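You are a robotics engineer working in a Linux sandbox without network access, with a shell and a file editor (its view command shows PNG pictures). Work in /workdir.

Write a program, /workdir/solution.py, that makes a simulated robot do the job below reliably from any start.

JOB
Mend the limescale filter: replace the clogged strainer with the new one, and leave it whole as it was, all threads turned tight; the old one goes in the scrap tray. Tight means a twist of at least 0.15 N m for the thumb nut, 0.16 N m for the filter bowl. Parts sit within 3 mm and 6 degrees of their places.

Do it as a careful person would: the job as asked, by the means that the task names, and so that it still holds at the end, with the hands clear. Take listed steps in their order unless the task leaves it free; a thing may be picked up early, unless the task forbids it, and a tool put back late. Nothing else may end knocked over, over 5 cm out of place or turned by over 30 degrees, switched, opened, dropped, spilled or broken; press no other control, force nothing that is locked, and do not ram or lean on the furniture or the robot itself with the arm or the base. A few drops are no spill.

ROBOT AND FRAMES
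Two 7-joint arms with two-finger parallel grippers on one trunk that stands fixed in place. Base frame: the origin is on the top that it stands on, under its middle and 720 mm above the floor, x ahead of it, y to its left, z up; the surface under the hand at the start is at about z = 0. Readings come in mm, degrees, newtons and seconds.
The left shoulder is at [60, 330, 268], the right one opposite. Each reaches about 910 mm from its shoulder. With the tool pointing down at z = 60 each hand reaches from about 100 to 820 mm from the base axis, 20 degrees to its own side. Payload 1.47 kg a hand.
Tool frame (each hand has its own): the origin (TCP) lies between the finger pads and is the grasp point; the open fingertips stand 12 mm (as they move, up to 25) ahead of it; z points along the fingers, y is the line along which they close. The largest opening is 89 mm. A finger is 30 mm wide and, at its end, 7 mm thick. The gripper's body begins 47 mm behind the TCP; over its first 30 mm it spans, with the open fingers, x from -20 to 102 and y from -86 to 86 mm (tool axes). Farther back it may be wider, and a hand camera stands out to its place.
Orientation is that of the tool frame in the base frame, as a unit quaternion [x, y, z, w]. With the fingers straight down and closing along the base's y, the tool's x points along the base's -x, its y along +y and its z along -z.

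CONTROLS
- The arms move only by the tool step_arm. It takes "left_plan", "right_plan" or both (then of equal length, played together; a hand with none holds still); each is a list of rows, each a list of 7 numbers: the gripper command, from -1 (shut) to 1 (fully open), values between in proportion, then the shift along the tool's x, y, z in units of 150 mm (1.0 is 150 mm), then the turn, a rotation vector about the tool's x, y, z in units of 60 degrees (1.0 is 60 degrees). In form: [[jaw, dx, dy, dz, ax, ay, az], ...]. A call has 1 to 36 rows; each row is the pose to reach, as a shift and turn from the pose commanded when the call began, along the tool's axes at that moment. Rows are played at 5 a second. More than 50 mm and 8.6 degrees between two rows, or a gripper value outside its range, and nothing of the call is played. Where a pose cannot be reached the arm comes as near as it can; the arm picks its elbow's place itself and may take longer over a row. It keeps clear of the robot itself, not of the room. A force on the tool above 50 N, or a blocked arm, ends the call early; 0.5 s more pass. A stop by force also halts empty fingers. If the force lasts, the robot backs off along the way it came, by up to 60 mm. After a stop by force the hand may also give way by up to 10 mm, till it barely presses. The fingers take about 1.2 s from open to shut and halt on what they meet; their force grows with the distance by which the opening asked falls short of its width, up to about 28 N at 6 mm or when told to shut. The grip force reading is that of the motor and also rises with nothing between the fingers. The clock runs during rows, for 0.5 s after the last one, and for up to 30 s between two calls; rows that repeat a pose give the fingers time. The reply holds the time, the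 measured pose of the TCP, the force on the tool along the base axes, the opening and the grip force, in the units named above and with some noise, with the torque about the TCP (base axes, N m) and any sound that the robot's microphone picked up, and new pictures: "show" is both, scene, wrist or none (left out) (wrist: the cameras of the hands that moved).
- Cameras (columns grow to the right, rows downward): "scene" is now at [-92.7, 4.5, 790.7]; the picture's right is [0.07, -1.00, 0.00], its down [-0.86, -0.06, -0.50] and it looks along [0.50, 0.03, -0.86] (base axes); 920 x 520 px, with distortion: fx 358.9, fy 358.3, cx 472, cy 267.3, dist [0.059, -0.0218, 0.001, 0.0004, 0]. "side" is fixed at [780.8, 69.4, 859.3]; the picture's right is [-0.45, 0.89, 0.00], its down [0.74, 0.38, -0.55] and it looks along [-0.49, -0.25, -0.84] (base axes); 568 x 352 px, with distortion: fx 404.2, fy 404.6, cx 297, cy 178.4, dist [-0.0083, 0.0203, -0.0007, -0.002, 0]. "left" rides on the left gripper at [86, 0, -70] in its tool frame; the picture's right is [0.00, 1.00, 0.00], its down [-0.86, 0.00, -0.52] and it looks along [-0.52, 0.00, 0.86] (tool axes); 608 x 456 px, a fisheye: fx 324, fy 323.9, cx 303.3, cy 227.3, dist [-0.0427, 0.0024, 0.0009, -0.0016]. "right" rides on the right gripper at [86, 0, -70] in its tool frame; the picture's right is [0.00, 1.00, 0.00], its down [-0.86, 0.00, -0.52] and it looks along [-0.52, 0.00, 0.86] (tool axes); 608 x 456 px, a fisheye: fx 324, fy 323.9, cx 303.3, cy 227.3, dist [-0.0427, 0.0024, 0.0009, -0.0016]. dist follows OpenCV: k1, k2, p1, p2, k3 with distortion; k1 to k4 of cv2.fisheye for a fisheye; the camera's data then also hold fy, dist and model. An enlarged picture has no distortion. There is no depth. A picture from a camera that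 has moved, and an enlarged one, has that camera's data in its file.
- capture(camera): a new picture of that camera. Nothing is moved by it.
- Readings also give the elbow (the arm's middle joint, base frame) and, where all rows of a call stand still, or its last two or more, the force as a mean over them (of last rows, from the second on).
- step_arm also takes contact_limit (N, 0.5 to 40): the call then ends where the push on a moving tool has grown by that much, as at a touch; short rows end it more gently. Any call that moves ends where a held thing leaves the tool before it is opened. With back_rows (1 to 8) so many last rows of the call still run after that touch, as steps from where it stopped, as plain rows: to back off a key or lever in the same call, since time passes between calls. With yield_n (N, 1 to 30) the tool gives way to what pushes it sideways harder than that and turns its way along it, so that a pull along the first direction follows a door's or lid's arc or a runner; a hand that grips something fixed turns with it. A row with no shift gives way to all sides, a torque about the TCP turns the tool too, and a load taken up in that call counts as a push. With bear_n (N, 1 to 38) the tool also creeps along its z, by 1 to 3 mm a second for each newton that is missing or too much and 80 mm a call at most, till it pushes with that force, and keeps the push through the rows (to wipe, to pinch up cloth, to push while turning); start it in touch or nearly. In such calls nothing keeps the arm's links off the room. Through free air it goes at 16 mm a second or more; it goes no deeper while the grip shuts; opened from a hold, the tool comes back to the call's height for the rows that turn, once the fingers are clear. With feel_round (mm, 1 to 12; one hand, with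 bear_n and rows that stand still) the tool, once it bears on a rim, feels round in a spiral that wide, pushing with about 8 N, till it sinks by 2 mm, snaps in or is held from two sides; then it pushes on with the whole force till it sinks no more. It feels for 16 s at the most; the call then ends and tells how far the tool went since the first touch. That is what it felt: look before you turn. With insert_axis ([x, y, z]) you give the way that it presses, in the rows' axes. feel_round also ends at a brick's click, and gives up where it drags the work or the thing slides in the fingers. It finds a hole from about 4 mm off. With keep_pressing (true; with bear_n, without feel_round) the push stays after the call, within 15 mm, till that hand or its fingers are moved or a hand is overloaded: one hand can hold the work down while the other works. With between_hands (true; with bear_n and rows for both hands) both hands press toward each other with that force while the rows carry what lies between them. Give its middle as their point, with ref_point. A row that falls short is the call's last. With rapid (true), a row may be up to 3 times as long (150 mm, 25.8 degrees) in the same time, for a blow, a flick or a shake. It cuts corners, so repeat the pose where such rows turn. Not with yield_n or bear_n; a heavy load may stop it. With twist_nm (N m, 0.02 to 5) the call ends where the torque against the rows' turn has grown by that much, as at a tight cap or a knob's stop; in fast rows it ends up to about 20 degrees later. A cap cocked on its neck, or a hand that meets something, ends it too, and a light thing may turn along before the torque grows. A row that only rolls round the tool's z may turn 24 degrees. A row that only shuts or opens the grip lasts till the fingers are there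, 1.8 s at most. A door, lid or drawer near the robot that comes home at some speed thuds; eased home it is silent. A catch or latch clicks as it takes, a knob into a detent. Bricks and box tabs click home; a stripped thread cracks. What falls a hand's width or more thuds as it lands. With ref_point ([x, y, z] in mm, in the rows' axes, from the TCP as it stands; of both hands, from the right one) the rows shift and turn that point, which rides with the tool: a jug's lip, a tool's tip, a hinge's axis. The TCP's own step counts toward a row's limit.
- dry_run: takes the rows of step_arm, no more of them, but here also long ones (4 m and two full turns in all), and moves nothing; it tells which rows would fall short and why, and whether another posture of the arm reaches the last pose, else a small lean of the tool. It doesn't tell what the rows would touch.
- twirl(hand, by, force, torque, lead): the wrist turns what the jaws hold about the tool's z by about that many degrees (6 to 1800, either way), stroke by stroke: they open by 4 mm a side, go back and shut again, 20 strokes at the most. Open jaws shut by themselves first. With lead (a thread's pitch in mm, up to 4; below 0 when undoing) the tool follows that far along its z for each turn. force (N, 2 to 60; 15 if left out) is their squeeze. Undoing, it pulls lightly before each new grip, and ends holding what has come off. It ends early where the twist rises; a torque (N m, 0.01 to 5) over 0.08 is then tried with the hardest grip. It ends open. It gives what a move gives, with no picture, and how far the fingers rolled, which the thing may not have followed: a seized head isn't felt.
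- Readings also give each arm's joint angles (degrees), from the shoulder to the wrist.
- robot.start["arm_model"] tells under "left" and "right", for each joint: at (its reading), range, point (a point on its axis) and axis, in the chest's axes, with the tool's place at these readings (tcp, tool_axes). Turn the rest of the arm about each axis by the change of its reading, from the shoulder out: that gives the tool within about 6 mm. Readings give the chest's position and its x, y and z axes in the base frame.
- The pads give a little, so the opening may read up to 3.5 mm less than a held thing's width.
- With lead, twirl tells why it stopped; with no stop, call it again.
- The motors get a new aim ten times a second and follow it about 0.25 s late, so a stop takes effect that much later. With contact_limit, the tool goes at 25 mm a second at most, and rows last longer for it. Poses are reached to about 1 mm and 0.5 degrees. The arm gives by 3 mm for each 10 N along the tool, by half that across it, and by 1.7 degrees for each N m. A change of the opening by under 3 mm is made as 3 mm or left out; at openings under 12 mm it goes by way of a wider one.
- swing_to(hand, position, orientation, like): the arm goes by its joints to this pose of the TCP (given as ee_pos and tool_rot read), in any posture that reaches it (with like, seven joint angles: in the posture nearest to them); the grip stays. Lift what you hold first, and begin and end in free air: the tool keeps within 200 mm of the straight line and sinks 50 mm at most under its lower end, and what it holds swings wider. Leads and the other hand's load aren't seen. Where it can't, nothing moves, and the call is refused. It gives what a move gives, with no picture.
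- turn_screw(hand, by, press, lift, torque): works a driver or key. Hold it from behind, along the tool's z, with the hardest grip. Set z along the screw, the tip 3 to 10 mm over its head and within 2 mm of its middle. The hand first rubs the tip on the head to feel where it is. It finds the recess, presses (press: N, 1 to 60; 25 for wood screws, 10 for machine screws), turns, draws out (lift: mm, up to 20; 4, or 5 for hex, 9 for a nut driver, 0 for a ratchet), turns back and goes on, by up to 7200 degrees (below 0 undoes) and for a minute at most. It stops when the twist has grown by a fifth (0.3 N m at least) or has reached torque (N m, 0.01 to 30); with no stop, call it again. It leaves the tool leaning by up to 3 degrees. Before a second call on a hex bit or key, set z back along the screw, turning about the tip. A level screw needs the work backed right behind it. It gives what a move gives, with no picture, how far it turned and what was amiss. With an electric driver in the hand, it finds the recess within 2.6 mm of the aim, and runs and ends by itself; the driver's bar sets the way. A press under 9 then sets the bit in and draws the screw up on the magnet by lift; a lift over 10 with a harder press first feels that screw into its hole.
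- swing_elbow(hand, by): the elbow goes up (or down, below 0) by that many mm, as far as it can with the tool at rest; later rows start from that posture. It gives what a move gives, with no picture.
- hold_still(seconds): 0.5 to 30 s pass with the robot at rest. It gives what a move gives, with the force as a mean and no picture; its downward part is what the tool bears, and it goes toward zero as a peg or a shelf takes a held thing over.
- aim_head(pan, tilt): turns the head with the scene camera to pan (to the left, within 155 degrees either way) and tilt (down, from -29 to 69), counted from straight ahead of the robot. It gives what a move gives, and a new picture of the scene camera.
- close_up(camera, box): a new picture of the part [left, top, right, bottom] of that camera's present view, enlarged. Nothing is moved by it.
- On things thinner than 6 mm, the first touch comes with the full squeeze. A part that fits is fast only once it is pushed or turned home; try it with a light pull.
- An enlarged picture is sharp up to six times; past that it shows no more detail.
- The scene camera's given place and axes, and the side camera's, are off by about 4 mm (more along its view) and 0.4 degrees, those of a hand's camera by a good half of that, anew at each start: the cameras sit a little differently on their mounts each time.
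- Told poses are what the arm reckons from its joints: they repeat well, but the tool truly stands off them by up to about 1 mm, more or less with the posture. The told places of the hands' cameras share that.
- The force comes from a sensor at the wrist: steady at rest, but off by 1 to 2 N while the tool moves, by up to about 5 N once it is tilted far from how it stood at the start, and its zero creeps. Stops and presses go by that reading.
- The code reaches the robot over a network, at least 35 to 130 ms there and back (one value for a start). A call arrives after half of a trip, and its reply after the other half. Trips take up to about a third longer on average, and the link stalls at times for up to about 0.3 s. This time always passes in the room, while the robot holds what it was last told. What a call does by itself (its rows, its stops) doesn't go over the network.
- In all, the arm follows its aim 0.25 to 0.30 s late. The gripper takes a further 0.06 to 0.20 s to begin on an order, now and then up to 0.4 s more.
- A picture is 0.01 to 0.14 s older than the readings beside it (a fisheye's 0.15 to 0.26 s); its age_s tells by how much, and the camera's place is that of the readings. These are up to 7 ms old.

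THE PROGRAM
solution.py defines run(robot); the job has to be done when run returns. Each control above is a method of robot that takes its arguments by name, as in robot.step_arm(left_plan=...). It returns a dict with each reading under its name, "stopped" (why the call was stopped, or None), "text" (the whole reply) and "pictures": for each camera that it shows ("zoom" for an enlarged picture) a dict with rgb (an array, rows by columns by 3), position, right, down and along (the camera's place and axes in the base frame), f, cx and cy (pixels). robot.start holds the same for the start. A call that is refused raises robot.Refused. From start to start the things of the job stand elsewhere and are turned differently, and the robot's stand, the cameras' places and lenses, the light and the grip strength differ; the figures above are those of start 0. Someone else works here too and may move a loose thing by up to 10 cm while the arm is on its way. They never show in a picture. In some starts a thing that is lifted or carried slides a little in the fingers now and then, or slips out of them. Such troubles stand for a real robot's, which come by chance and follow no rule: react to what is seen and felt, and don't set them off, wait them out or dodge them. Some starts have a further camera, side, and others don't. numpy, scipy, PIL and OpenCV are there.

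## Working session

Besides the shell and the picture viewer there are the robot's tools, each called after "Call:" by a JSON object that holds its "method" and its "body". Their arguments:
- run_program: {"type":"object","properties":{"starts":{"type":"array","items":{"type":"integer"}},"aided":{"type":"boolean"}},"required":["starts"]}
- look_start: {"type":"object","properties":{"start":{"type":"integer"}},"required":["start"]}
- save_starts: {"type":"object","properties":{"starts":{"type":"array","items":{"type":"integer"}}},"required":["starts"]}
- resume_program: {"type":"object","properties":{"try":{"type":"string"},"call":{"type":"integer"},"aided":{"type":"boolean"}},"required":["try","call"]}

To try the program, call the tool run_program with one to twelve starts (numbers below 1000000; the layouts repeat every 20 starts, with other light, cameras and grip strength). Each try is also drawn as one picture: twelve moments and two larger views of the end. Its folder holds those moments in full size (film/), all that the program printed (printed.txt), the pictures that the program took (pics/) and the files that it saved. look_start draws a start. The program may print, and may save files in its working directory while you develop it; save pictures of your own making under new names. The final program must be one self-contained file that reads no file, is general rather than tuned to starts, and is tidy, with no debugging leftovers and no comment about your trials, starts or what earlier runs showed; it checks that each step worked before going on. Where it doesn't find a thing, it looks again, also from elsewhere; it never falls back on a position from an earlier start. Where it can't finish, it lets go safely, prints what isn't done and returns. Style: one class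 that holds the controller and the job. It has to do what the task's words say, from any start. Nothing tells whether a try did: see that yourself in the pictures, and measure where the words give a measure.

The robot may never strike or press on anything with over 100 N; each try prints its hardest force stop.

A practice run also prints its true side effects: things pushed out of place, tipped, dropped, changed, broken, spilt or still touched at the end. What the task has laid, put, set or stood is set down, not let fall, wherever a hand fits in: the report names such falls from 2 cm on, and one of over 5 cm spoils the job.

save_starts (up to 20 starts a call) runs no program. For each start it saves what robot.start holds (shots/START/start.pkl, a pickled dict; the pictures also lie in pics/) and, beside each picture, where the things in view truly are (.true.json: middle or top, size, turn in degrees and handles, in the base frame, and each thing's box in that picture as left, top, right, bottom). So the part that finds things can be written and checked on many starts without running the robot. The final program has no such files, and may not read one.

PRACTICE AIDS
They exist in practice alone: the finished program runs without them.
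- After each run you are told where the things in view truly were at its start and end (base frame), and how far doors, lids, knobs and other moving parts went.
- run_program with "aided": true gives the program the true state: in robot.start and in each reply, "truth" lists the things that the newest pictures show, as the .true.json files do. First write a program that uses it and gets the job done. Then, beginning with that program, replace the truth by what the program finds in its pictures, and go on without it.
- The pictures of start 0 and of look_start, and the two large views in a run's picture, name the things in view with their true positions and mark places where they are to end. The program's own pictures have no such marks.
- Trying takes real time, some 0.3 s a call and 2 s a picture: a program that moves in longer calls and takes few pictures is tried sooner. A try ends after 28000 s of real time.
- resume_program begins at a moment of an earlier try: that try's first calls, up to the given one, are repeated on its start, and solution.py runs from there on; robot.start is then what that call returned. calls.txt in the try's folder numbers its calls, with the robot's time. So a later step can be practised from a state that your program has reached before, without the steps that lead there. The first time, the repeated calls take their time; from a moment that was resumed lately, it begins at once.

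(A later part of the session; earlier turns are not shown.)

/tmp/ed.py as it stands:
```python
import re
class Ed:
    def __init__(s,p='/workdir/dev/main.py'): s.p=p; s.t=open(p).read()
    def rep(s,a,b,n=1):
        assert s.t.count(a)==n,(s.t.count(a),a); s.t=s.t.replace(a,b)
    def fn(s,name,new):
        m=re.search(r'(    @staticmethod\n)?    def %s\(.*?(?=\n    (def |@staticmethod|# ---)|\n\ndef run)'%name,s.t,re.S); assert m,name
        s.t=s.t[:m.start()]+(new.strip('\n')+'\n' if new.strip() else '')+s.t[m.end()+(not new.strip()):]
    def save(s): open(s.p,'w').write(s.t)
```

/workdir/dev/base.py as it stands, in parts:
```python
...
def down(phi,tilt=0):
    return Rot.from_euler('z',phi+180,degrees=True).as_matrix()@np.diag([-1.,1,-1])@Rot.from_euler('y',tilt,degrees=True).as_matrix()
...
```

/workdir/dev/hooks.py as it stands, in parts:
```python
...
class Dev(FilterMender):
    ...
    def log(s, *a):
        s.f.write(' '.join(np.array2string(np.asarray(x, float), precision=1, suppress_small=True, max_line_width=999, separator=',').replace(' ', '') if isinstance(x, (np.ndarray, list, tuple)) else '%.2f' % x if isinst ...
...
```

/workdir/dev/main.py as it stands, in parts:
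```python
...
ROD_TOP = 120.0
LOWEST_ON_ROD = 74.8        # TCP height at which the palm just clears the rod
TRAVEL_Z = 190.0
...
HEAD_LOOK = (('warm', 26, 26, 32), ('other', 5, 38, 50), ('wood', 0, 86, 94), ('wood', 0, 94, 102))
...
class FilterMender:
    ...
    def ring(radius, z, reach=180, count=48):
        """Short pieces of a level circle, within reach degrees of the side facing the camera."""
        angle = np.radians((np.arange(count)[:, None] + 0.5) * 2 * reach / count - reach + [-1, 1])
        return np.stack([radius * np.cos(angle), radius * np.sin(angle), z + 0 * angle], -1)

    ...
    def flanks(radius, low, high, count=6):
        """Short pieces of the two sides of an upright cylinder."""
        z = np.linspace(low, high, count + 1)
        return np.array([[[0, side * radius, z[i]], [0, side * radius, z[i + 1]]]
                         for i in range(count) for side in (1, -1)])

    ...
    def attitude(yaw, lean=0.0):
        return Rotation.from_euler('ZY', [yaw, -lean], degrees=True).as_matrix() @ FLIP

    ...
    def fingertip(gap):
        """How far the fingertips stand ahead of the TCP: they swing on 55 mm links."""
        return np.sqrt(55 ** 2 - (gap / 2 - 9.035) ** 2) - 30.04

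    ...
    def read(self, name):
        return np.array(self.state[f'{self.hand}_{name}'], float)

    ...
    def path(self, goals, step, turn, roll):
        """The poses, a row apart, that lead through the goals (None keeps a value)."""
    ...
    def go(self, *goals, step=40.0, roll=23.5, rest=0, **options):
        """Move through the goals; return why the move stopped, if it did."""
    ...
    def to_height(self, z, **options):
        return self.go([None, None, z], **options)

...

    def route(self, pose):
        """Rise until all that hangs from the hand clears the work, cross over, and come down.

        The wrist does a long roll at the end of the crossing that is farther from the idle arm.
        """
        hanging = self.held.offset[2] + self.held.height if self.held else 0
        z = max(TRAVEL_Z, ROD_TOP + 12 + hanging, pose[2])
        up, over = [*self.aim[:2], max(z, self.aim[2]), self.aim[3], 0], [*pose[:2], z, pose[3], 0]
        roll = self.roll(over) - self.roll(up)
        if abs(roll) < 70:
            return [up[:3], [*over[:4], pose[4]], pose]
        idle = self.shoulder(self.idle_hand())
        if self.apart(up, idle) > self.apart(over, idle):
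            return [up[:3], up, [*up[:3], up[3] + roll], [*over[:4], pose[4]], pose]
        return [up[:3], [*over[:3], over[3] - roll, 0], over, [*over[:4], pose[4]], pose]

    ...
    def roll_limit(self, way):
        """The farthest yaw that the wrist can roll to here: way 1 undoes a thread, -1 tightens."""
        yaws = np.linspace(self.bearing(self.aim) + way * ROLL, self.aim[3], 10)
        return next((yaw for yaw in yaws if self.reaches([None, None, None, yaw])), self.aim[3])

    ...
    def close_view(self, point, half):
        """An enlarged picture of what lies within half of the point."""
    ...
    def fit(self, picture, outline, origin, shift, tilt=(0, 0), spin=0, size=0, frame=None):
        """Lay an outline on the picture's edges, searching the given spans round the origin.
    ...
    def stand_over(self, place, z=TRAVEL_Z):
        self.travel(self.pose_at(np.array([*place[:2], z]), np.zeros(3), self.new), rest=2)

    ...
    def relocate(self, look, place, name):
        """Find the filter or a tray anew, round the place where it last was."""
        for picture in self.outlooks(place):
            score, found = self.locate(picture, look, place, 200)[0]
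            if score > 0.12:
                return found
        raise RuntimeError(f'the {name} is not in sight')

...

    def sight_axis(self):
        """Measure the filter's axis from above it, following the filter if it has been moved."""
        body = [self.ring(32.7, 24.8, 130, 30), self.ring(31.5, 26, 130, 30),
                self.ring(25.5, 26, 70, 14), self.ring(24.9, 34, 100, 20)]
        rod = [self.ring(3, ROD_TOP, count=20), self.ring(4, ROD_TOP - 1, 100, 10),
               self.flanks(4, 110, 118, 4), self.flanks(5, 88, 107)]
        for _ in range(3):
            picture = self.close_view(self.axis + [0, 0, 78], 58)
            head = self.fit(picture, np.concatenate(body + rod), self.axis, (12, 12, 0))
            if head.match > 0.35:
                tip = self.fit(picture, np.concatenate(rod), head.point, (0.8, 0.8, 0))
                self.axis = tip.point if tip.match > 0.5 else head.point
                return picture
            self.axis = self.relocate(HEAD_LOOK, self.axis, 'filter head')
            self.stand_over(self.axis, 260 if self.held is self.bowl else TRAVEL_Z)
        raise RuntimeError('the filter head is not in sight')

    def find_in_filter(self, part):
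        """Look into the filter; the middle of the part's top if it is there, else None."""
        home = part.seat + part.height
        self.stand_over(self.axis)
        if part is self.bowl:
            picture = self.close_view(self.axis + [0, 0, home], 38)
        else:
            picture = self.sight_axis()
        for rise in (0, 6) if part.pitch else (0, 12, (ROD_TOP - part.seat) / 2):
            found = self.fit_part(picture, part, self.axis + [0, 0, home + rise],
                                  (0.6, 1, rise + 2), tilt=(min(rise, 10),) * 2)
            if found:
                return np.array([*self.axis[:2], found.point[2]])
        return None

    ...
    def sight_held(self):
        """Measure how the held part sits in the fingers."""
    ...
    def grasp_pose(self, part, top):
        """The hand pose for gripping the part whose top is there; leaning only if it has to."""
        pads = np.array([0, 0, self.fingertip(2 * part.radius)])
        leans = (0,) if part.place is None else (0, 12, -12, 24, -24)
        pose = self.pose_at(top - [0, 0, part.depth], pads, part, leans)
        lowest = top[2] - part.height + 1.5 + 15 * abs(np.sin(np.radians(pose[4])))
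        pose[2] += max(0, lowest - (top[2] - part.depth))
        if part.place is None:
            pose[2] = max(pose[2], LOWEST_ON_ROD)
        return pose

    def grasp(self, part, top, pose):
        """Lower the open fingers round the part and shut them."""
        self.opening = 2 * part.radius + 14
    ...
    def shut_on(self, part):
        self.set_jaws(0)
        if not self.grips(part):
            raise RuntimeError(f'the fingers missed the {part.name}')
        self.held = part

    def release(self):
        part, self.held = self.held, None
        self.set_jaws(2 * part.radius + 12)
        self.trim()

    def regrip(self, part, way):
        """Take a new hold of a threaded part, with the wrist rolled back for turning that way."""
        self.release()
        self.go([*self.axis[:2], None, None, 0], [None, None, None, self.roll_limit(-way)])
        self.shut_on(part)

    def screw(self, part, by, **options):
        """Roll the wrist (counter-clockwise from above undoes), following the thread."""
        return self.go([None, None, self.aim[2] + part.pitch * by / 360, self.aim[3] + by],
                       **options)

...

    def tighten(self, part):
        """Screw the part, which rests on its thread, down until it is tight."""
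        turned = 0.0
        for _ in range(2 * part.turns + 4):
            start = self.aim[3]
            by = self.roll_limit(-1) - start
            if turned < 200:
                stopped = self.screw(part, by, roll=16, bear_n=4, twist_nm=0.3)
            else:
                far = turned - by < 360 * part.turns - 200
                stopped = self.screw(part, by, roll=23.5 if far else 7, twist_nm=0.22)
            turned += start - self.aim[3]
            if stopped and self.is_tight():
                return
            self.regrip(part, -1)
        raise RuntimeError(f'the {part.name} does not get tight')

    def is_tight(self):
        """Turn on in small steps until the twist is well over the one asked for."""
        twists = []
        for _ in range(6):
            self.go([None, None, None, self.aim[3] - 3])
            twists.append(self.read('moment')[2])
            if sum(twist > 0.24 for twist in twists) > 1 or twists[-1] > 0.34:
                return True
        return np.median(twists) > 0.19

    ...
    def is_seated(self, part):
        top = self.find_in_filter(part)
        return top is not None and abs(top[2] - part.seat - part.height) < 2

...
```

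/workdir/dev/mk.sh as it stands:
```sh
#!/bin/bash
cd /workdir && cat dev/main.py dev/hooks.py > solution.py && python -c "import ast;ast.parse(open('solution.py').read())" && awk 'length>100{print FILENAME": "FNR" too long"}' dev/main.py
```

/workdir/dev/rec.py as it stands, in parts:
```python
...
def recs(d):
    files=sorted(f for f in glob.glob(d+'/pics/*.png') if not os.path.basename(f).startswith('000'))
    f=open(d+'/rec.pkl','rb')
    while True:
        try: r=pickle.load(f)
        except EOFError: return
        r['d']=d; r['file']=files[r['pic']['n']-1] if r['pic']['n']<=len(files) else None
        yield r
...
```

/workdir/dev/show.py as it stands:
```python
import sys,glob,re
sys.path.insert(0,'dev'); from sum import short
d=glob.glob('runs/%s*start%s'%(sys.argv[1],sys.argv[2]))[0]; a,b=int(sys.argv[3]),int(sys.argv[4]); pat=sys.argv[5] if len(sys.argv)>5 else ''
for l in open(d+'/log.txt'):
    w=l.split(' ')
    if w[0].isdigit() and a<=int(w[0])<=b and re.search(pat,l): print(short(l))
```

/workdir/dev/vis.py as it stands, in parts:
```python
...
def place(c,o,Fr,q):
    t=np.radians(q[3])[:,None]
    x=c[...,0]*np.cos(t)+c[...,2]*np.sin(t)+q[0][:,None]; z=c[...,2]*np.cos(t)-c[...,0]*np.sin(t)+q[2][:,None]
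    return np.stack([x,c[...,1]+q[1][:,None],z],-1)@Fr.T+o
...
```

```bash
cd /workdir && cat > /tmp/b2.py <<'E'
import sys; sys.path.insert(0,'dev')
from rec import *
for d in sorted(sum([glob.glob('runs/%s_*'%a) for a in sys.argv[1:]],[])):
    R=[r for r in recs(d) if r['kind']=='fit' and r['name']=='filter head']
    if len(R)<12: continue
    a0=R[0]['axis']; o=[]
    H=np.array([((r['result']['point']-a0)@r['R'])[:2] for r in R[:12]])
    L=open(d+'/log.txt').read()
    print(d[5:].ljust(12),'head x',H[::2,0].round(1),'tip x',H[1::2,0].round(1),'y',H[1::2,1].round(1),'feel',L.count('it sank'))
E
python /tmp/b2.py 010 011 016; python dev/show.py 016 15 205 340 'M lower|sight_axis<lower|H '| cut -c1-110 | head -36
```

```text
010_start0   head x [-0.1 -0.2 -0.2 -0.  -0.7 -0.4] tip x [-0.2  0.   0.1 -0.1 -0.7 -0.4] y [-0.   0.4  0.2  0.5 -0.2  0.5] feel 3
011_start11  head x [-0.2 -0.1 -0.5 -0.4 -0.2 -0.6] tip x [0.6 0.7 0.3 0.4 0.6 0.1] y [-0.1 -0.1 -0.  -0.2  0.  -0.2] feel 2
011_start3   head x [0.3 0.3 0.3 0.5 0.4 0.5] tip x [0.4 0.4 0.4 0.4 0.5 0.5] y [-0.  -0.1 -0.2  0.1  0.   0.2] feel 3
011_start7   head x [0.4 0.3 0.5 0.5 0.3 0.6] tip x [0.5 0.4 0.5 0.7 0.3 0.7] y [-0.1 -0.2 -0.3 -0.2  0.1 -0.4] feel 0
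016_start1   head x [-0.1  0.1  0.2 -0.1  0.3  0.4] tip x [0.4 0.6 0.7 0.5 1.  1.2] y [ 0.3  0.3 -0.   0.1 -0.  -0.2] feel 2
016_start10  head x [0.3 0.2 0.2 0.2 0.4 0.1] tip x [0.4 0.3 0.4 0.4 0.7 0.5] y [-0.3  0.3  0.1  0.3  0.1  0.3] feel 3
016_start13  head x [-0.3  0.3  0.6  0.2  0.  -0.1] tip x [-0.3  0.7  0.7  0.7  0.2  0.1] y [ 0.  -0.   0.2 -0.1  0.1  0.1] feel 4
016_start14  head x [ 0.3  0.3  0.2  0.4  0.1 -0.1] tip x [-0.1 -0.1 -0.5 -0.2 -0.6 -0.4] y [-0.1  0.3  0.   0.  -0.4  0.2] feel 0
016_start15  head x [0.3 0.4 0.6 0.5 0.3 0.4] tip x [1.1 1.2 1.4 1.3 1.  1.2] y [-0.2  0.3 -0.2  0.1  0.1  0.2] feel 2
016_start2   head x [-0.4 -0.   0.4  0.1  0.2  0.5] tip x [-0.4 -0.3 -0.3 -0.7 -0.5 -0.2] y [-0.  -0.   0.1  0.1  0.4 -0.2] feel 2
016_start5   head x [-0.4  0.1  0.1 -0.1 -0.   0. ] tip x [-0.4 -0.  -0.1 -0.3 -0.2 -0.4] y [ 0.4 -0.  -0.1 -0.2 -0.2 -0.2] feel 0
016_start9   head x [-0.   0.3  0.1  0.1 -0.  -0.2] tip x [0.2 0.4 0.2 0.3 0.2 0.1] y [-0.1 -0.2  0.  -0.2  0.2 -0.2] feel 1
214 H new strainer [0.5,-0.4,24.7,-0.1]
218 FIT sight_axis<lower_onto_filter filter head match 0.62 [417.,-70.,0.] tilt [0.,0.] err [-0.,1.,0.]
218 FIT sight_axis<lower_onto_filter filter head match 0.42 [416.5,-69.4,0.] tilt [0.,-0.] err [-0.5,1.6,0.]
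220 M lower_onto_filter<refit t299 [417.5,-70.6,159.6,126.,0.2] F [0.7,-0.3,0.1] Mz 0.01 g 42.4
221 M lower_onto_filter<refit t304 [417.7,-70.7,74.6,126.,-0.2] F [0.6,-0.3,0.1] Mz 0.01 g 42.4
234 H spacer disc [0.1,-0.4,20.2,-0.3]
238 FIT sight_axis<lower_onto_filter filter head match 0.67 [416.9,-70.4,0.] tilt [-0.,-0.] err [-0.1,0.6,0.]
238 FIT sight_axis<lower_onto_filter filter head match 0.56 [416.5,-69.8,0.] tilt [0.,-0.] err [-0.5,1.2,0.]
240 M lower_onto_filter<refit t326 [416.3,-69.7,149.2,126.,-0.2] F [0.9,-0.2,0.2] Mz 0.00 g 44.
241 M lower_onto_filter<refit t328 [416.4,-69.2,131.8,126.,-0.3] F [0.7,0.,1.] Mz 0.00 g 44. STOP the force on
242 M lower_onto_filter<refit t335 [417.2,-70.6,80.4,126.,0.1] F [0.6,-0.2,1.3] Mz -0.01 g 44. STOP it sank an
243 M lower_onto_filter<refit t336 [417.6,-69.9,80.2,126.,0.3] F [0.7,-0.2,1.2] Mz 0.00 g 44. STOP the force o
256 H carbon cartridge [0.5,-0.3,17.8,-0.2]
260 FIT sight_axis<lower_onto_filter filter head match 0.60 [416.8,-70.3,0.] tilt [-0.,-0.] err [-0.2,0.7,0.]
260 FIT sight_axis<lower_onto_filter filter head match 0.46 [416.4,-69.7,0.] tilt [0.,-0.] err [-0.6,1.3,0.]
262 M lower_onto_filter<refit t359 [416.6,-70.8,152.8,126.2,-0.1] F [0.6,-0.2,0.3] Mz 0.00 g 42.
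263 M lower_onto_filter<refit t362 [417.1,-71.,92.7,125.7,0.2] F [1.2,-0.5,0.8] Mz 0.00 g 42. STOP the force o
276 H softener cartridge [1.2,-0.4,18.8,-0.1]
280 FIT sight_axis<lower_onto_filter filter head match 0.62 [416.8,-70.1,0.] tilt [-0.,0.] err [-0.2,0.9,0.]
280 FIT sight_axis<lower_onto_filter filter head match 0.54 [416.6,-69.4,0.] tilt [-0.,-0.] err [-0.4,1.6,0.]
282 M lower_onto_filter<refit t384 [417.2,-70.1,153.4,110.9,0.1] F [0.6,-0.5,0.2] Mz 0.01 g 42.4
283 M lower_onto_filter<refit t386 [417.4,-69.7,136.9,110.9,0.1] F [0.2,-0.4,1.1] Mz 0.01 g 42.4 STOP the forc
284 M lower_onto_filter<refit t393 [418.,-71.1,115.2,111.1,0.1] F [0.3,-0.4,1.3] Mz 0.01 g 42.4 STOP it sank a
285 M lower_onto_filter<refit t394 [418.3,-70.8,115.2,110.9,0.1] F [0.4,-0.2,1.2] Mz 0.01 g 42.4 STOP the forc
298 H thumb nut [-0.5,-0.3,19.8,-0.2]
302 FIT sight_axis<lower_onto_filter filter head match 0.58 [416.6,-70.4,0.] tilt [-0.,0.] err [-0.4,0.6,0.]
302 FIT sight_axis<lower_onto_filter filter head match 0.34 [416.1,-69.8,0.] tilt [-0.,0.] err [-0.9,1.2,0.]
304 M lower_onto_filter<refit t415 [416.9,-70.5,149.6,141.2,-0.] F [0.8,-0.1,0.6] Mz 0.00 g 28.
305 M lower_onto_filter<refit t416 [417.1,-70.6,141.1,141.2,-0.] F [1.3,0.,1.1] Mz 0.00 g 28. STOP the force o
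313 H thumb nut [-0.1,0.1,19.3,-0.1]
319 H thumb nut [0.1,0.,19.5,-0.]
325 H thumb nut [0.1,-0.,19.6,-0.1]
331 H thumb nut [-0.2,-0.,20.,0.]
337 H thumb nut [-0.2,-0.1,19.9,-0.1]
```

```bash
cd /workdir && ls runs | tr '\n' ' '; echo; grep -l -i -E 'moved' runs/00[1-7]*/*.txt | head; grep -h -i -E 'moved' runs/00[1-7]*/*.txt | cut -c1-160 | head; python dev/show.py 016 9 192 206 | grep -v sight_axis
```

```text
002_start8 003_start8 004_start0 005_start0 006_start0 006_start8 007_start1 007_start10 007_start12 007_start13 007_start15 007_start16 007_start17 007_start19 007_start2 007_start3 007_start7 007_start9 008_start11 008_start14 008_start18 008_start2 008_start4 008_start5 009_start0 009_start1 009_start2 010_start0 011_start1 011_start10 011_start11 011_start12 011_start2 011_start3 011_start4 011_start5 011_start6 011_start7 011_start8 011_start9 012_start5 013_start5 014_start5 015_start5 016_start1 016_start10 016_start13 016_start14 016_start15 016_start2 016_start5 016_start9 
192 M travel<find_in_filter t267 [216.1,132.1,190.7,41.5,-0.] F [0.5,0.4,0.1] Mz 0.01 g 56.6
193 FIT find_in_filter clogged strainer match 0.64 [217.,131.8,56.6] tilt [0.,0.] err [-0.,-0.2,0.6]
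195 M grasp<take t270 [217.,132.3,97.4,41.5,-0.] F [0.3,0.7,0.3] Mz 0.01 g 56.6
196 M grasp<take t271 [217.4,131.7,75.7,41.4,-0.] F [0.5,0.7,0.2] Mz 0.00 g 56.6
197 M set_jaws<shut_on t273 [217.2,131.5,75.5,41.4,-0.] F [0.3,0.7,0.4] Mz 0.01 g 41.7
198 M take<discard t275 [217.1,131.7,136.7,41.5,0.3] F [0.4,0.4,-0.1] Mz 0.01 g 21.1 STOP the held thing left the to
198 TROUBLE RuntimeError('the clogged strainer slipped out of the fingers')
199 M set_jaws<release t276 [217.1,131.8,136.6,41.5,0.1] F [0.1,0.1,0.1] Mz 0.02 g 55.4
200 M recover t278 [217.3,131.4,190.4,41.5,0.1] F [0.,0.5,0.1] Mz 0.00 g 55.4
200 STEP discard clogged strainer t278
202 M travel<find_in_filter t279 [217.3,131.5,190.3,41.5,0.1] F [0.4,0.4,-0.1] Mz 0.00 g 55.4
203 FIT find_in_filter clogged strainer match 0.65 [216.7,131.8,56.7] tilt [-0.,0.] err [-0.3,-0.2,0.7]
205 M grasp<take t282 [217.2,132.5,96.1,41.5,0.1] F [0.3,0.3,0.2] Mz 0.00 g 55.4
206 M grasp<take t284 [217.2,132.3,74.4,41.5,0.1] F [0.4,0.3,-0.2] Mz 0.00 g 55.4
```

```bash
cd /workdir && cat > /tmp/e2.py <<'E'
import sys; sys.path.insert(0,'/tmp')
from ed import Ed
e=Ed()
e.fn('sight_axis','''
    def sight_axis(self):
        """Measure the filter's axis from above it, following the filter if it has been moved."""
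        outline = np.concatenate([
            self.ring(32.7, 24.8, 130, 30), self.ring(31.5, 26, 130, 30),
            self.ring(25.5, 26, 70, 14), self.ring(24.9, 34, 100, 20),
            self.flanks(5, 88, 107), self.flanks(4, 110, 118, 4),
            self.ring(4, ROD_TOP - 1, 100, 10), self.ring(3, ROD_TOP, count=20)])
        for _ in range(3):
            picture = self.close_view(self.axis + [0, 0, 78], 58)
            head = self.fit(picture, outline, self.axis, (12, 12, 0))
            if head.match > 0.35:
                self.axis = head.point
                return picture
            self.axis = self.relocate(HEAD_LOOK, self.axis, 'filter head')
            self.stand_over(self.axis, self.safe_height())
        raise RuntimeError('the filter head is not in sight')
''')
e.rep('''    def route(self, pose):
        """Rise until all that hangs from the hand clears the work, cross over, and come down.
''','''    def safe_height(self):
        """The height at which the hand, and all that hangs from it, clears the work."""
        hanging = self.held.offset[2] + self.held.height if self.held else 0
        return max(TRAVEL_Z, ROD_TOP + 14 + hanging)

    def route(self, pose):
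        """Rise to a safe height, cross over, and come down.
''')
e.rep("""        hanging = self.held.offset[2] + self.held.height if self.held else 0
        z = max(TRAVEL_Z, ROD_TOP + 12 + hanging, pose[2])
""","""        z = max(self.safe_height(), pose[2])
""")
e.rep("(0.6, 1, rise + 2), tilt","(2, 1.5, rise + 4), tilt")
e.rep("- part.seat - part.height) < 2","- part.seat - part.height) < 2.5")
e.fn('regrip','''
    def regrip(self, part, way):
        """Take a new hold of a threaded part, with the wrist rolled back for turning that way."""
        self.release()
        top = self.aim[2] - part.offset[2]
        part.offset = np.array([0, 0, self.fingertip(2 * part.radius) - part.depth])
        self.go([*self.axis[:2], top + part.offset[2], None, 0],
                [None, None, None, self.roll_limit(-way)])
        self.shut_on(part)
''')
e.rep("""        if part.place is None:
            self.to_height(ROD_TOP + 8 + part.offset[2] + part.height, step=12, rest=1)
        else:
            self.to_height(self.aim[2] + 35, step=15, rest=1)
        self.sight_held()
""","""        foot = ROD_TOP + 10 if part.place is None else part.place[2] + 30
        if self.to_height(foot + part.height + part.offset[2], step=5, rest=1, contact_limit=8):
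            raise RuntimeError(f'the {part.name} is caught on something')
        self.sight_held()
""")
e.fn('lower_onto_filter','''
    def check_hold(self, most_tilt):
        """A part must sit straight in the fingers, and a threaded one in their middle."""
        self.sight_held()
        part = self.held
        if abs(part.tilt) > most_tilt or part.pitch and abs(part.offset[0]) > 2.5:
            raise RuntimeError(f'the {part.name} sits askew in the fingers')

    def lower_onto_filter(self, foot):
        """Thread the held part over the rod and lower it until its foot is at this height."""
        part = self.held
        self.stand_over(self.axis, self.safe_height())
        self.sight_axis()
        self.check_hold(2.0)
        tcp = self.axis + [0, 0, part.height] - self.attitude(self.aim[3]) @ part.offset
        self.go(tcp[:2], [None, None, tcp[2] + ROD_TOP + 8], step=15, rest=2)
        end = max(tcp[2] + foot - 3, LOWEST_ON_ROD)
        for _ in range(3):
            self.to_height(end, step=5, contact_limit=4)
            if self.aim[2] < max(tcp[2] + foot, end) + 1.5:
                part.place = None
                return
            self.go([], rest=2, bear_n=8, feel_round=4)
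        raise RuntimeError(f'the {part.name} does not go down over the rod')
''')
e.fn('tighten','''
    def tighten(self, part):
        """Screw the part, which rests on its thread, down until it is tight.

        Where it resists before it has made its turns, it has to do so in several grips running.
        """
        self.check_hold(3.5)
        to_go, firm = 360.0 * part.turns, 0
        for _ in range(2 * part.turns + 4):
            start = self.aim[3]
            by = self.roll_limit(-1) - start
            if to_go > 360 * part.turns - 200:
                stopped = self.screw(part, by, roll=16, bear_n=4, twist_nm=0.3)
            else:
                stopped = self.screw(part, by, roll=23.5 if to_go + by > 100 else 7, twist_nm=0.2)
            to_go -= start - self.aim[3]
            firm = firm + 1 if stopped and self.is_tight() else 0
            if firm > (0 if to_go < 30 else 2):
                return
            self.regrip(part, -1)
        raise RuntimeError(f'the {part.name} does not get tight')
''')
e.rep("return np.median(twists) > 0.19","return sorted(twists)[-2] > 0.19")
e.save()
E
python /tmp/e2.py && dev/mk.sh
```

```text
(no output)
```

Call:
{"method": "run_program", "body": {"starts": [4,6,7,8,12,16,17,18,19,20,23,31], "aided": true}}

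```text
start 4: the program ran to its end; ended at 712 s after 467 calls; force stops 0; side effects: filter bowl is still touched; picture: runs/017_start4/film.png
truly, at the start (base frame, mm): filter head middle [365.0, -114.0, 60.0], turned -62.0 degrees; new strainer middle [205.0, 36.0, 16.0], turned -72.0 degrees; spacer disc middle [365.0, -114.0, 60.0], turned -62.0 degrees; carbon cartridge middle [365.0, -114.0, 75.0], turned -62.0 degrees; softener cartridge middle [365.0, -114.0, 97.0], turned -62.0 degrees; thumb nut middle [365.0, -114.0, 114.0], turned -62.0 degrees; filter bowl middle [365.0, -114.0, 84.0], turned -62.0 degrees; clogged strainer middle [365.0, -114.0, 45.0], turned -62.0 degrees; filter scrap tray top [491.0, -279.0, 5.0], turned -45.0 degrees; limescale filter leaflet middle [519.0, 81.0, 133.0], turned -42.0 degrees; scrap tray middle [491.0, -279.0, 13.0], turned -45.0 degrees; wet flannel middle [939.0, -519.0, 55.0], its own corners [[1015.0, -416.0, 43.0], [950.0, -475.0, 43.0], [857.0, -644.0, 43.0], [1037.0, -552.0, 44.0]], 49% lying open; spares tray middle [205.0, 36.0, 8.0], turned -72.0 degrees
truly, at the end (base frame, mm): filter head middle [647.0, -211.0, 60.0], turned -91.0 degrees; new strainer middle [647.0, -211.0, 45.0], turned -136.0 degrees; spacer disc middle [648.0, -211.0, 60.0], turned -166.0 degrees; carbon cartridge middle [648.0, -211.0, 75.0], turned -91.0 degrees; softener cartridge middle [648.0, -210.0, 97.0], turned -92.0 degrees; thumb nut middle [647.0, -211.0, 114.0], turned 70.0 degrees; filter bowl middle [647.0, -211.0, 89.0], turned 166.0 degrees; clogged strainer middle [492.0, -280.0, 16.0], turned -90.0 degrees; filter scrap tray top [491.0, -279.0, 5.0], turned -45.0 degrees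; scrap tray middle [491.0, -279.0, 13.0], turned -45.0 degrees; limescale filter leaflet middle [519.0, 81.0, 133.0], turned -42.0 degrees; wet flannel middle [939.0, -519.0, 55.0], its own corners [[1015.0, -416.0, 43.0], [950.0, -475.0, 43.0], [857.0, -644.0, 43.0], [1037.0, -552.0, 44.0]], 49% lying open
Trying again: the new strainer is not in its seat
Trying again: the filter bowl does not get tight
Trying again: the arm fell short of its pose
Trying again: the arm fell short of its pose
Trying again: the arm fell short of its pose
Trying again: the arm fell short of its pose
Stopped: the arm fell short of its pose. Not done: fit the filter bowl.
The hand could not be drawn clear: the arm fell short of its pose

start 6: the program ran to its end; ended at 600 s after 417 calls; force stops 0; side effects: none; picture: runs/017_start6/film.png
truly, at the start (base frame, mm): filter head middle [233.0, 133.0, 60.0], turned -97.0 degrees; new strainer middle [259.0, 298.0, 16.0], turned -90.0 degrees; spacer disc middle [233.0, 133.0, 60.0], turned -97.0 degrees; carbon cartridge middle [233.0, 133.0, 75.0], turned -97.0 degrees; softener cartridge middle [233.0, 133.0, 97.0], turned -97.0 degrees; thumb nut middle [233.0, 133.0, 114.0], turned -97.0 degrees; filter bowl middle [233.0, 133.0, 84.0], turned -97.0 degrees; clogged strainer middle [233.0, 133.0, 45.0], turned -97.0 degrees; filter scrap tray top [272.0, -168.0, 5.0], turned -106.0 degrees; limescale filter leaflet middle [506.0, 104.0, 133.0], turned -98.0 degrees; spares tray middle [259.0, 298.0, 8.0], turned -90.0 degrees; scrap tray middle [272.0, -168.0, 13.0], turned -106.0 degrees
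truly, at the end (base frame, mm): filter head middle [233.0, 133.0, 60.0], turned -97.0 degrees; new strainer middle [234.0, 133.0, 45.0], turned -95.0 degrees; spacer disc middle [234.0, 134.0, 60.0], turned -96.0 degrees; carbon cartridge middle [234.0, 133.0, 75.0], turned -36.0 degrees; softener cartridge middle [233.0, 133.0, 97.0], turned 38.0 degrees; thumb nut middle [233.0, 133.0, 114.0], turned 86.0 degrees; filter bowl middle [233.0, 133.0, 84.0], turned 10.0 degrees; clogged strainer middle [273.0, -167.0, 16.0], turned -130.0 degrees; filter scrap tray top [272.0, -168.0, 5.0], turned -106.0 degrees; spares tray middle [259.0, 298.0, 8.0], turned -90.0 degrees; limescale filter leaflet middle [506.0, 104.0, 133.0], turned -98.0 degrees; scrap tray middle [272.0, -168.0, 13.0], turned -106.0 degrees
Trying again: the new strainer is not in its seat
The filter is mended.

start 7: the program ran to its end; ended at 567 s after 403 calls; force stops 0; side effects: none; picture: runs/017_start7/film.png
truly, at the start (base frame, mm): filter head middle [325.0, -34.0, 60.0], turned -28.0 degrees; new strainer middle [169.0, 33.0, 16.0], turned -42.0 degrees; spacer disc middle [325.0, -34.0, 60.0], turned -28.0 degrees; carbon cartridge middle [325.0, -34.0, 75.0], turned -28.0 degrees; softener cartridge middle [325.0, -34.0, 97.0], turned -28.0 degrees; thumb nut middle [325.0, -34.0, 114.0], turned -28.0 degrees; filter bowl middle [325.0, -34.0, 84.0], turned -28.0 degrees; clogged strainer middle [325.0, -34.0, 45.0], turned -28.0 degrees; filter scrap tray top [531.0, -280.0, 5.0], turned -51.0 degrees; limescale filter leaflet middle [516.0, 93.0, 133.0], turned -46.0 degrees; scrap tray middle [531.0, -280.0, 13.0], turned -51.0 degrees; spares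 tray middle [169.0, 33.0, 8.0], turned -42.0 degrees
truly, at the end (base frame, mm): filter head middle [325.0, -34.0, 60.0], turned -28.0 degrees; new strainer middle [326.0, -34.0, 45.0], turned -69.0 degrees; spacer disc middle [326.0, -34.0, 60.0], turned -28.0 degrees; carbon cartridge middle [326.0, -34.0, 75.0], turned -3.0 degrees; softener cartridge middle [325.0, -33.0, 97.0], turned -178.0 degrees; thumb nut middle [325.0, -34.0, 114.0], turned 96.0 degrees; filter bowl middle [325.0, -34.0, 84.0], turned 83.0 degrees; clogged strainer middle [531.0, -280.0, 16.0], turned -70.0 degrees; filter scrap tray top [531.0, -280.0, 5.0], turned -51.0 degrees; limescale filter leaflet middle [516.0, 93.0, 133.0], turned -46.0 degrees; spares tray middle [169.0, 33.0, 8.0], turned -42.0 degrees; scrap tray middle [531.0, -280.0, 13.0], turned -51.0 degrees
truly, parts that move: shipping carton left wall turns from 90 (shut) to 0 (open) degrees: 2 at the start, 2 to 2 on the way, 2 at the end
The filter is mended.

start 8: the program ran to its end; ended at 475 s after 351 calls; force stops 0; side effects: none; picture: runs/017_start8/film.png
truly, at the start (base frame, mm): filter head middle [231.0, 139.0, 60.0], turned -99.0 degrees; new strainer middle [261.0, 306.0, 16.0], turned -93.0 degrees; spacer disc middle [231.0, 139.0, 60.0], turned -99.0 degrees; carbon cartridge middle [231.0, 139.0, 75.0], turned -99.0 degrees; softener cartridge middle [231.0, 139.0, 97.0], turned -99.0 degrees; thumb nut middle [231.0, 139.0, 114.0], turned -99.0 degrees; filter bowl middle [231.0, 139.0, 84.0], turned -99.0 degrees; clogged strainer middle [231.0, 139.0, 45.0], turned -99.0 degrees; filter scrap tray top [274.0, -155.0, 5.0], turned -101.0 degrees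; limescale filter leaflet middle [508.0, 77.0, 133.0], turned -85.0 degrees; spares tray middle [261.0, 306.0, 8.0], turned -93.0 degrees; scrap tray middle [274.0, -155.0, 13.0], turned -101.0 degrees
truly, at the end (base frame, mm): filter head middle [231.0, 139.0, 60.0], turned -99.0 degrees; new strainer middle [232.0, 140.0, 45.0], turned -88.0 degrees; spacer disc middle [390.0, -195.0, 4.0], turned 154.0 degrees; carbon cartridge middle [330.0, 220.0, 11.0], turned -105.0 degrees; softener cartridge middle [185.0, -64.0, 11.0], turned -109.0 degrees; thumb nut middle [190.0, 14.0, 6.0], turned 39.0 degrees; filter bowl middle [345.0, 6.0, 58.0], turned -13.0 degrees; clogged strainer middle [276.0, -153.0, 16.0], turned -129.0 degrees; filter scrap tray top [274.0, -155.0, 5.0], turned -101.0 degrees; spares tray middle [261.0, 306.0, 8.0], turned -93.0 degrees; limescale filter leaflet middle [508.0, 77.0, 133.0], turned -85.0 degrees; scrap tray middle [274.0, -155.0, 13.0], turned -101.0 degrees
Trying again: the new strainer is not in its seat
Trying again: the new strainer is not in its seat
Trying again: the new strainer is not in its seat
Trying again: the new strainer is not in its seat
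Trying again: the new strainer is not in its seat
Stopped: the new strainer is not in its seat. Not done: fit the new strainer; fit the spacer disc; fit the carbon cartridge; fit the softener cartridge; fit the thumb nut; fit the filter bowl.

start 12: the program ran to its end; ended at 739 s after 507 calls; force stops 0; side effects: none; picture: runs/017_start12/film.png
truly, at the start (base frame, mm): filter head middle [381.0, -80.0, 60.0], turned -69.0 degrees; new strainer middle [177.0, 67.0, 16.0], turned -44.0 degrees; spacer disc middle [381.0, -80.0, 60.0], turned -69.0 degrees; carbon cartridge middle [381.0, -80.0, 75.0], turned -69.0 degrees; softener cartridge middle [381.0, -80.0, 97.0], turned -69.0 degrees; thumb nut middle [381.0, -80.0, 114.0], turned -69.0 degrees; filter bowl middle [381.0, -80.0, 84.0], turned -69.0 degrees; clogged strainer middle [381.0, -80.0, 45.0], turned -69.0 degrees; filter scrap tray top [498.0, -253.0, 5.0], turned -41.0 degrees; limescale filter leaflet middle [516.0, 79.0, 133.0], turned -49.0 degrees; scrap tray middle [498.0, -253.0, 13.0], turned -41.0 degrees; spares tray middle [177.0, 67.0, 8.0], turned -44.0 degrees
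truly, at the end (base frame, mm): filter head middle [385.0, -83.0, 60.0], turned -66.0 degrees; new strainer middle [385.0, -83.0, 45.0], turned -79.0 degrees; spacer disc middle [385.0, -82.0, 60.0], turned -66.0 degrees; carbon cartridge middle [385.0, -82.0, 75.0], turned -66.0 degrees; softener cartridge middle [385.0, -83.0, 97.0], turned -66.0 degrees; thumb nut middle [385.0, -83.0, 114.0], turned 117.0 degrees; filter bowl middle [385.0, -83.0, 84.0], turned 26.0 degrees; clogged strainer middle [497.0, -251.0, 16.0], turned -97.0 degrees; filter scrap tray top [498.0, -253.0, 5.0], turned -41.0 degrees; limescale filter leaflet middle [516.0, 79.0, 133.0], turned -49.0 degrees; scrap tray middle [498.0, -253.0, 13.0], turned -41.0 degrees; spares tray middle [177.0, 67.0, 8.0], turned -44.0 degrees
Trying again: the fingers missed the filter bowl
Trying again: the arm fell short of its pose
Trying again: the filter bowl sits askew in the fingers
The filter is mended.

start 16: the program ran to its end; ended at 572 s after 404 calls; force stops 0; side effects: none; picture: runs/017_start16/film.png
truly, at the start (base frame, mm): filter head middle [346.0, -2.0, 60.0], turned -46.0 degrees; new strainer middle [163.0, 52.0, 16.0], turned -64.0 degrees; spacer disc middle [346.0, -2.0, 60.0], turned -46.0 degrees; carbon cartridge middle [346.0, -2.0, 75.0], turned -46.0 degrees; softener cartridge middle [346.0, -2.0, 97.0], turned -46.0 degrees; thumb nut middle [346.0, -2.0, 114.0], turned -46.0 degrees; filter bowl middle [346.0, -2.0, 84.0], turned -46.0 degrees; clogged strainer middle [346.0, -2.0, 45.0], turned -46.0 degrees; filter scrap tray top [456.0, -213.0, 5.0], turned -47.0 degrees; limescale filter leaflet middle [490.0, 116.0, 133.0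], turned -46.0 degrees; scrap tray middle [456.0, -213.0, 13.0], turned -47.0 degrees; wet flannel middle [903.0, -483.0, 55.0], its own corners [[980.0, -381.0, 43.0], [915.0, -440.0, 43.0], [821.0, -609.0, 43.0], [1001.0, -517.0, 44.0]], 49% lying open; spares tray middle [163.0, 52.0, 8.0], turned -64.0 degrees; damp guest towel middle [724.0, -721.0, 55.0], its own corners [[767.0, -635.0, 43.0], [658.0, -666.0, 43.0], [677.0, -898.0, 43.0], [867.0, -728.0, 44.0]], 49% lying open
truly, at the end (base frame, mm): filter head middle [346.0, -2.0, 60.0], turned -46.0 degrees; new strainer middle [345.0, -1.0, 45.0], turned -90.0 degrees; spacer disc middle [346.0, -1.0, 60.0], turned -91.0 degrees; carbon cartridge middle [345.0, -1.0, 75.0], turned -102.0 degrees; softener cartridge middle [346.0, -1.0, 97.0], turned 11.0 degrees; thumb nut middle [346.0, -2.0, 114.0], turned 88.0 degrees; filter bowl middle [346.0, -2.0, 84.0], turned 64.0 degrees; clogged strainer middle [456.0, -212.0, 16.0], turned -78.0 degrees; filter scrap tray top [456.0, -213.0, 5.0], turned -47.0 degrees; limescale filter leaflet middle [490.0, 116.0, 133.0], turned -46.0 degrees; spares tray middle [163.0, 52.0, 8.0], turned -64.0 degrees; scrap tray middle [456.0, -213.0, 13.0], turned -47.0 degrees
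The filter is mended.

start 17: the program ran to its end; ended at 577 s after 413 calls; force stops 0; side effects: none; picture: runs/017_start17/film.png
truly, at the start (base frame, mm): filter head middle [406.0, -51.0, 60.0], turned -97.0 degrees; new strainer middle [354.0, 178.0, 16.0], turned -102.0 degrees; spacer disc middle [406.0, -51.0, 60.0], turned -97.0 degrees; carbon cartridge middle [406.0, -51.0, 75.0], turned -97.0 degrees; softener cartridge middle [406.0, -51.0, 97.0], turned -97.0 degrees; thumb nut middle [406.0, -51.0, 114.0], turned -97.0 degrees; filter bowl middle [406.0, -51.0, 84.0], turned -97.0 degrees; clogged strainer middle [406.0, -51.0, 45.0], turned -97.0 degrees; filter scrap tray top [360.0, -227.0, 5.0], turned -86.0 degrees; scrap tray middle [360.0, -227.0, 13.0], turned -86.0 degrees; spares tray middle [354.0, 178.0, 8.0], turned -102.0 degrees; limescale filter leaflet middle [635.0, -20.0, 133.0], turned -91.0 degrees; wet flannel middle [497.0, -730.0, 55.0], its own corners [[623.0, -712.0, 43.0], [536.0, -708.0, 43.0], [350.0, -761.0, 43.0], [543.0, -824.0, 44.0]], 49% lying open
truly, at the end (base frame, mm): filter head middle [405.0, -50.0, 60.0], turned -97.0 degrees; new strainer middle [405.0, -50.0, 45.0], turned -123.0 degrees; spacer disc middle [405.0, -50.0, 60.0], turned -63.0 degrees; carbon cartridge middle [405.0, -50.0, 75.0], turned -112.0 degrees; softener cartridge middle [405.0, -51.0, 97.0], turned -97.0 degrees; thumb nut middle [405.0, -50.0, 114.0], turned 45.0 degrees; filter bowl middle [405.0, -50.0, 84.0], turned 9.0 degrees; clogged strainer middle [358.0, -225.0, 16.0], turned -117.0 degrees; filter scrap tray top [360.0, -227.0, 5.0], turned -86.0 degrees; limescale filter leaflet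 middle [635.0, -20.0, 133.0], turned -91.0 degrees; scrap tray middle [360.0, -227.0, 13.0], turned -86.0 degrees; spares tray middle [354.0, 178.0, 8.0], turned -102.0 degrees
The filter is mended.

start 18: the program ran to its end; ended at 601 s after 432 calls; force stops 0; side effects: none; picture: runs/017_start18/film.png
truly, at the start (base frame, mm): filter head middle [386.0, -102.0, 60.0], turned -15.0 degrees; new strainer middle [205.0, 28.0, 16.0], turned -17.0 degrees; spacer disc middle [386.0, -102.0, 60.0], turned -15.0 degrees; carbon cartridge middle [386.0, -102.0, 75.0], turned -15.0 degrees; softener cartridge middle [386.0, -102.0, 97.0], turned -15.0 degrees; thumb nut middle [386.0, -102.0, 114.0], turned -15.0 degrees; filter bowl middle [386.0, -102.0, 84.0], turned -15.0 degrees; clogged strainer middle [386.0, -102.0, 45.0], turned -15.0 degrees; filter scrap tray top [529.0, -282.0, 5.0], turned -54.0 degrees; scrap tray middle [529.0, -282.0, 13.0], turned -54.0 degrees; limescale filter leaflet middle [508.0, 96.0, 133.0], turned -47.0 degrees; wet flannel middle [939.0, -519.0, 55.0], its own corners [[1015.0, -416.0, 43.0], [950.0, -475.0, 43.0], [857.0, -644.0, 43.0], [1037.0, -552.0, 44.0]], 49% lying open; spares tray middle [205.0, 28.0, 8.0], turned -17.0 degrees
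truly, at the end (base frame, mm): filter head middle [386.0, -102.0, 60.0], turned -15.0 degrees; new strainer middle [386.0, -101.0, 45.0], turned -49.0 degrees; spacer disc middle [386.0, -101.0, 60.0], turned -12.0 degrees; carbon cartridge middle [386.0, -101.0, 75.0], turned -15.0 degrees; softener cartridge middle [386.0, -101.0, 97.0], turned -61.0 degrees; thumb nut middle [386.0, -102.0, 114.0], turned -154.0 degrees; filter bowl middle [386.0, -102.0, 84.0], turned 93.0 degrees; clogged strainer middle [530.0, -281.0, 16.0], turned -43.0 degrees; filter scrap tray top [529.0, -282.0, 5.0], turned -54.0 degrees; limescale filter leaflet middle [508.0, 96.0, 133.0], turned -47.0 degrees; spares tray middle [205.0, 28.0, 8.0], turned -17.0 degrees; scrap tray middle [529.0, -282.0, 13.0], turned -54.0 degrees
Trying again: the spacer disc is not in its seat
The filter is mended.

start 19: the program ran to its end; ended at 740 s after 474 calls; force stops 0; side effects: filter bowl is still touched; picture: runs/017_start19/film.png
truly, at the start (base frame, mm): filter head middle [301.0, -77.0, 60.0], turned -52.0 degrees; new strainer middle [261.0, 171.0, 16.0], turned -97.0 degrees; spacer disc middle [301.0, -77.0, 60.0], turned -52.0 degrees; carbon cartridge middle [301.0, -77.0, 75.0], turned -52.0 degrees; softener cartridge middle [301.0, -77.0, 97.0], turned -52.0 degrees; thumb nut middle [301.0, -77.0, 114.0], turned -52.0 degrees; filter bowl middle [301.0, -77.0, 84.0], turned -52.0 degrees; clogged strainer middle [301.0, -77.0, 45.0], turned -52.0 degrees; filter scrap tray top [278.0, -269.0, 5.0], turned -86.0 degrees; limescale filter leaflet middle [514.0, 21.0, 133.0], turned -85.0 degrees; scrap tray middle [278.0, -269.0,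 13.0], turned -86.0 degrees; spares tray middle [261.0, 171.0, 8.0], turned -97.0 degrees
truly, at the end (base frame, mm): filter head middle [367.0, 361.0, 60.0], turned -15.0 degrees; new strainer middle [368.0, 361.0, 45.0], turned -83.0 degrees; spacer disc middle [368.0, 361.0, 60.0], turned -16.0 degrees; carbon cartridge middle [368.0, 361.0, 75.0], turned -106.0 degrees; softener cartridge middle [367.0, 361.0, 97.0], turned -21.0 degrees; thumb nut middle [367.0, 361.0, 114.0], turned -154.0 degrees; filter bowl middle [367.0, 361.0, 88.0], turned 34.0 degrees; clogged strainer middle [277.0, -269.0, 16.0], turned -63.0 degrees; filter scrap tray top [278.0, -269.0, 5.0], turned -86.0 degrees; spares tray middle [261.0, 171.0, 8.0], turned -97.0 degrees; limescale filter leaflet middle [514.0, 21.0, 133.0], turned -85.0 degrees; wet flannel middle [397.0, -730.0, 55.0], its own corners [[524.0, -712.0, 43.0], [436.0, -707.0, 43.0], [251.0, -761.0, 43.0], [443.0, -824.0, 44.0]], 49% lying open
Trying again: the filter bowl does not get tight
Trying again: the arm fell short of its pose
Trying again: the arm fell short of its pose
Trying again: the arm fell short of its pose
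Trying again: the arm fell short of its pose
Stopped: the arm fell short of its pose. Not done: fit the filter bowl.
The hand could not be drawn clear: the arm fell short of its pose

start 20: the program ran to its end; ended at 732 s after 517 calls; force stops 0; side effects: none; picture: runs/017_start20/film.png
truly, at the start (base frame, mm): filter head middle [406.0, -92.0, 60.0], turned -91.0 degrees; new strainer middle [365.0, 209.0, 16.0], turned -69.0 degrees; spacer disc middle [406.0, -92.0, 60.0], turned -91.0 degrees; carbon cartridge middle [406.0, -92.0, 75.0], turned -91.0 degrees; softener cartridge middle [406.0, -92.0, 97.0], turned -91.0 degrees; thumb nut middle [406.0, -92.0, 114.0], turned -91.0 degrees; filter bowl middle [406.0, -92.0, 84.0], turned -91.0 degrees; clogged strainer middle [406.0, -92.0, 45.0], turned -91.0 degrees; filter scrap tray top [339.0, -243.0, 5.0], turned -90.0 degrees; limescale filter leaflet middle [610.0, 1.0, 133.0], turned -89.0 degrees; spares tray middle [365.0, 209.0, 8.0], turned -69.0 degrees; scrap tray middle [339.0, -243.0, 13.0], turned -90.0 degrees
truly, at the end (base frame, mm): filter head middle [407.0, -93.0, 60.0], turned -92.0 degrees; new strainer middle [408.0, -93.0, 45.0], turned -96.0 degrees; spacer disc middle [408.0, -93.0, 60.0], turned -31.0 degrees; carbon cartridge middle [407.0, -93.0, 75.0], turned 179.0 degrees; softener cartridge middle [408.0, -93.0, 97.0], turned -92.0 degrees; thumb nut middle [407.0, -93.0, 114.0], turned -80.0 degrees; filter bowl middle [407.0, -93.0, 84.0], turned 20.0 degrees; clogged strainer middle [339.0, -241.0, 16.0], turned -107.0 degrees; filter scrap tray top [339.0, -243.0, 5.0], turned -90.0 degrees; limescale filter leaflet middle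 [610.0, 1.0, 133.0], turned -89.0 degrees; scrap tray middle [339.0, -243.0, 13.0], turned -90.0 degrees; spares tray middle [365.0, 209.0, 8.0], turned -69.0 degrees
Trying again: the new strainer is not in its seat
Trying again: the new strainer is not in its seat
Trying again: the new strainer is not in its seat
Trying again: the carbon cartridge is not in its seat
Trying again: the thumb nut slipped out of the fingers
Trying again: the thumb nut sits askew in the fingers
The filter is mended.

start 23: the program ran to its end; ended at 813 s after 589 calls; force stops 0; side effects: none; picture: runs/017_start23/film.png
truly, at the start (base frame, mm): filter head middle [373.0, -113.0, 60.0], turned -32.0 degrees; new strainer middle [167.0, 43.0, 16.0], turned -31.0 degrees; spacer disc middle [373.0, -113.0, 60.0], turned -32.0 degrees; carbon cartridge middle [373.0, -113.0, 75.0], turned -32.0 degrees; softener cartridge middle [373.0, -113.0, 97.0], turned -32.0 degrees; thumb nut middle [373.0, -113.0, 114.0], turned -32.0 degrees; filter bowl middle [373.0, -113.0, 84.0], turned -32.0 degrees; clogged strainer middle [373.0, -113.0, 45.0], turned -32.0 degrees; filter scrap tray top [482.0, -275.0, 5.0], turned -45.0 degrees; scrap tray middle [482.0, -275.0, 13.0], turned -45.0 degrees; limescale filter leaflet middle [513.0, 96.0, 133.0], turned -47.0 degrees; wet flannel middle [939.0, -519.0, 55.0], its own corners [[1015.0, -416.0, 43.0], [950.0, -475.0, 43.0], [857.0, -644.0, 43.0], [1037.0, -552.0, 44.0]], 49% lying open
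truly, at the end (base frame, mm): filter head middle [373.0, -113.0, 60.0], turned -32.0 degrees; new strainer middle [373.0, -112.0, 45.0], turned -71.0 degrees; spacer disc middle [373.0, -112.0, 60.0], turned -107.0 degrees; carbon cartridge middle [373.0, -113.0, 75.0], turned -32.0 degrees; softener cartridge middle [373.0, -113.0, 97.0], turned -32.0 degrees; thumb nut middle [373.0, -113.0, 114.0], turned 130.0 degrees; filter bowl middle [441.0, -191.0, 30.0], turned 130.0 degrees; clogged strainer middle [483.0, -275.0, 16.0], turned -60.0 degrees; filter scrap tray top [483.0, -276.0, 5.0], turned -46.0 degrees; spares tray middle [167.0, 43.0, 8.0], turned -31.0 degrees; limescale filter leaflet middle [513.0, 96.0, 133.0], turned -47.0 degrees
Trying again: the softener cartridge sits askew in the fingers
Trying again: the filter bowl slipped out of the fingers
Trying again: the filter bowl is not in sight
Trying again: the filter bowl is not in sight
Trying again: the filter bowl is not in sight
Trying again: the filter bowl is not in sight
Stopped: the filter bowl is not in sight. Not done: fit the filter bowl.

start 31: the program ran to its end; ended at 566 s after 413 calls; force stops 0; side effects: none; picture: runs/017_start31/film.png
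truly, at the start (base frame, mm): filter head middle [313.0, -90.0, 60.0], turned -56.0 degrees; new strainer middle [203.0, 18.0, 16.0], turned -53.0 degrees; spacer disc middle [313.0, -90.0, 60.0], turned -56.0 degrees; carbon cartridge middle [313.0, -90.0, 75.0], turned -56.0 degrees; softener cartridge middle [313.0, -90.0, 97.0], turned -56.0 degrees; thumb nut middle [313.0, -90.0, 114.0], turned -56.0 degrees; filter bowl middle [313.0, -90.0, 84.0], turned -56.0 degrees; clogged strainer middle [313.0, -90.0, 45.0], turned -56.0 degrees; filter scrap tray top [517.0, -272.0, 5.0], turned -41.0 degrees; limescale filter leaflet middle [522.0, 65.0, 133.0], turned -40.0 degrees; scrap tray middle [517.0, -272.0, 13.0], turned -41.0 degrees; spares tray middle [203.0, 18.0, 8.0], turned -53.0 degrees
truly, at the end (base frame, mm): filter head middle [313.0, -91.0, 60.0], turned -55.0 degrees; new strainer middle [314.0, -92.0, 45.0], turned -76.0 degrees; spacer disc middle [314.0, -91.0, 60.0], turned -66.0 degrees; carbon cartridge middle [314.0, -92.0, 75.0], turned -115.0 degrees; softener cartridge middle [314.0, -91.0, 97.0], turned -161.0 degrees; thumb nut middle [313.0, -91.0, 114.0], turned 111.0 degrees; filter bowl middle [313.0, -91.0, 84.0], turned 58.0 degrees; clogged strainer middle [517.0, -272.0, 16.0], turned -92.0 degrees; filter scrap tray top [517.0, -272.0, 5.0], turned -41.0 degrees; limescale filter leaflet middle [522.0, 65.0, 133.0], turned -40.0 degrees; spares tray middle [203.0, 18.0, 8.0], turned -53.0 degrees; scrap tray middle [517.0, -272.0, 13.0], turned -41.0 degrees
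The filter is mended.
```

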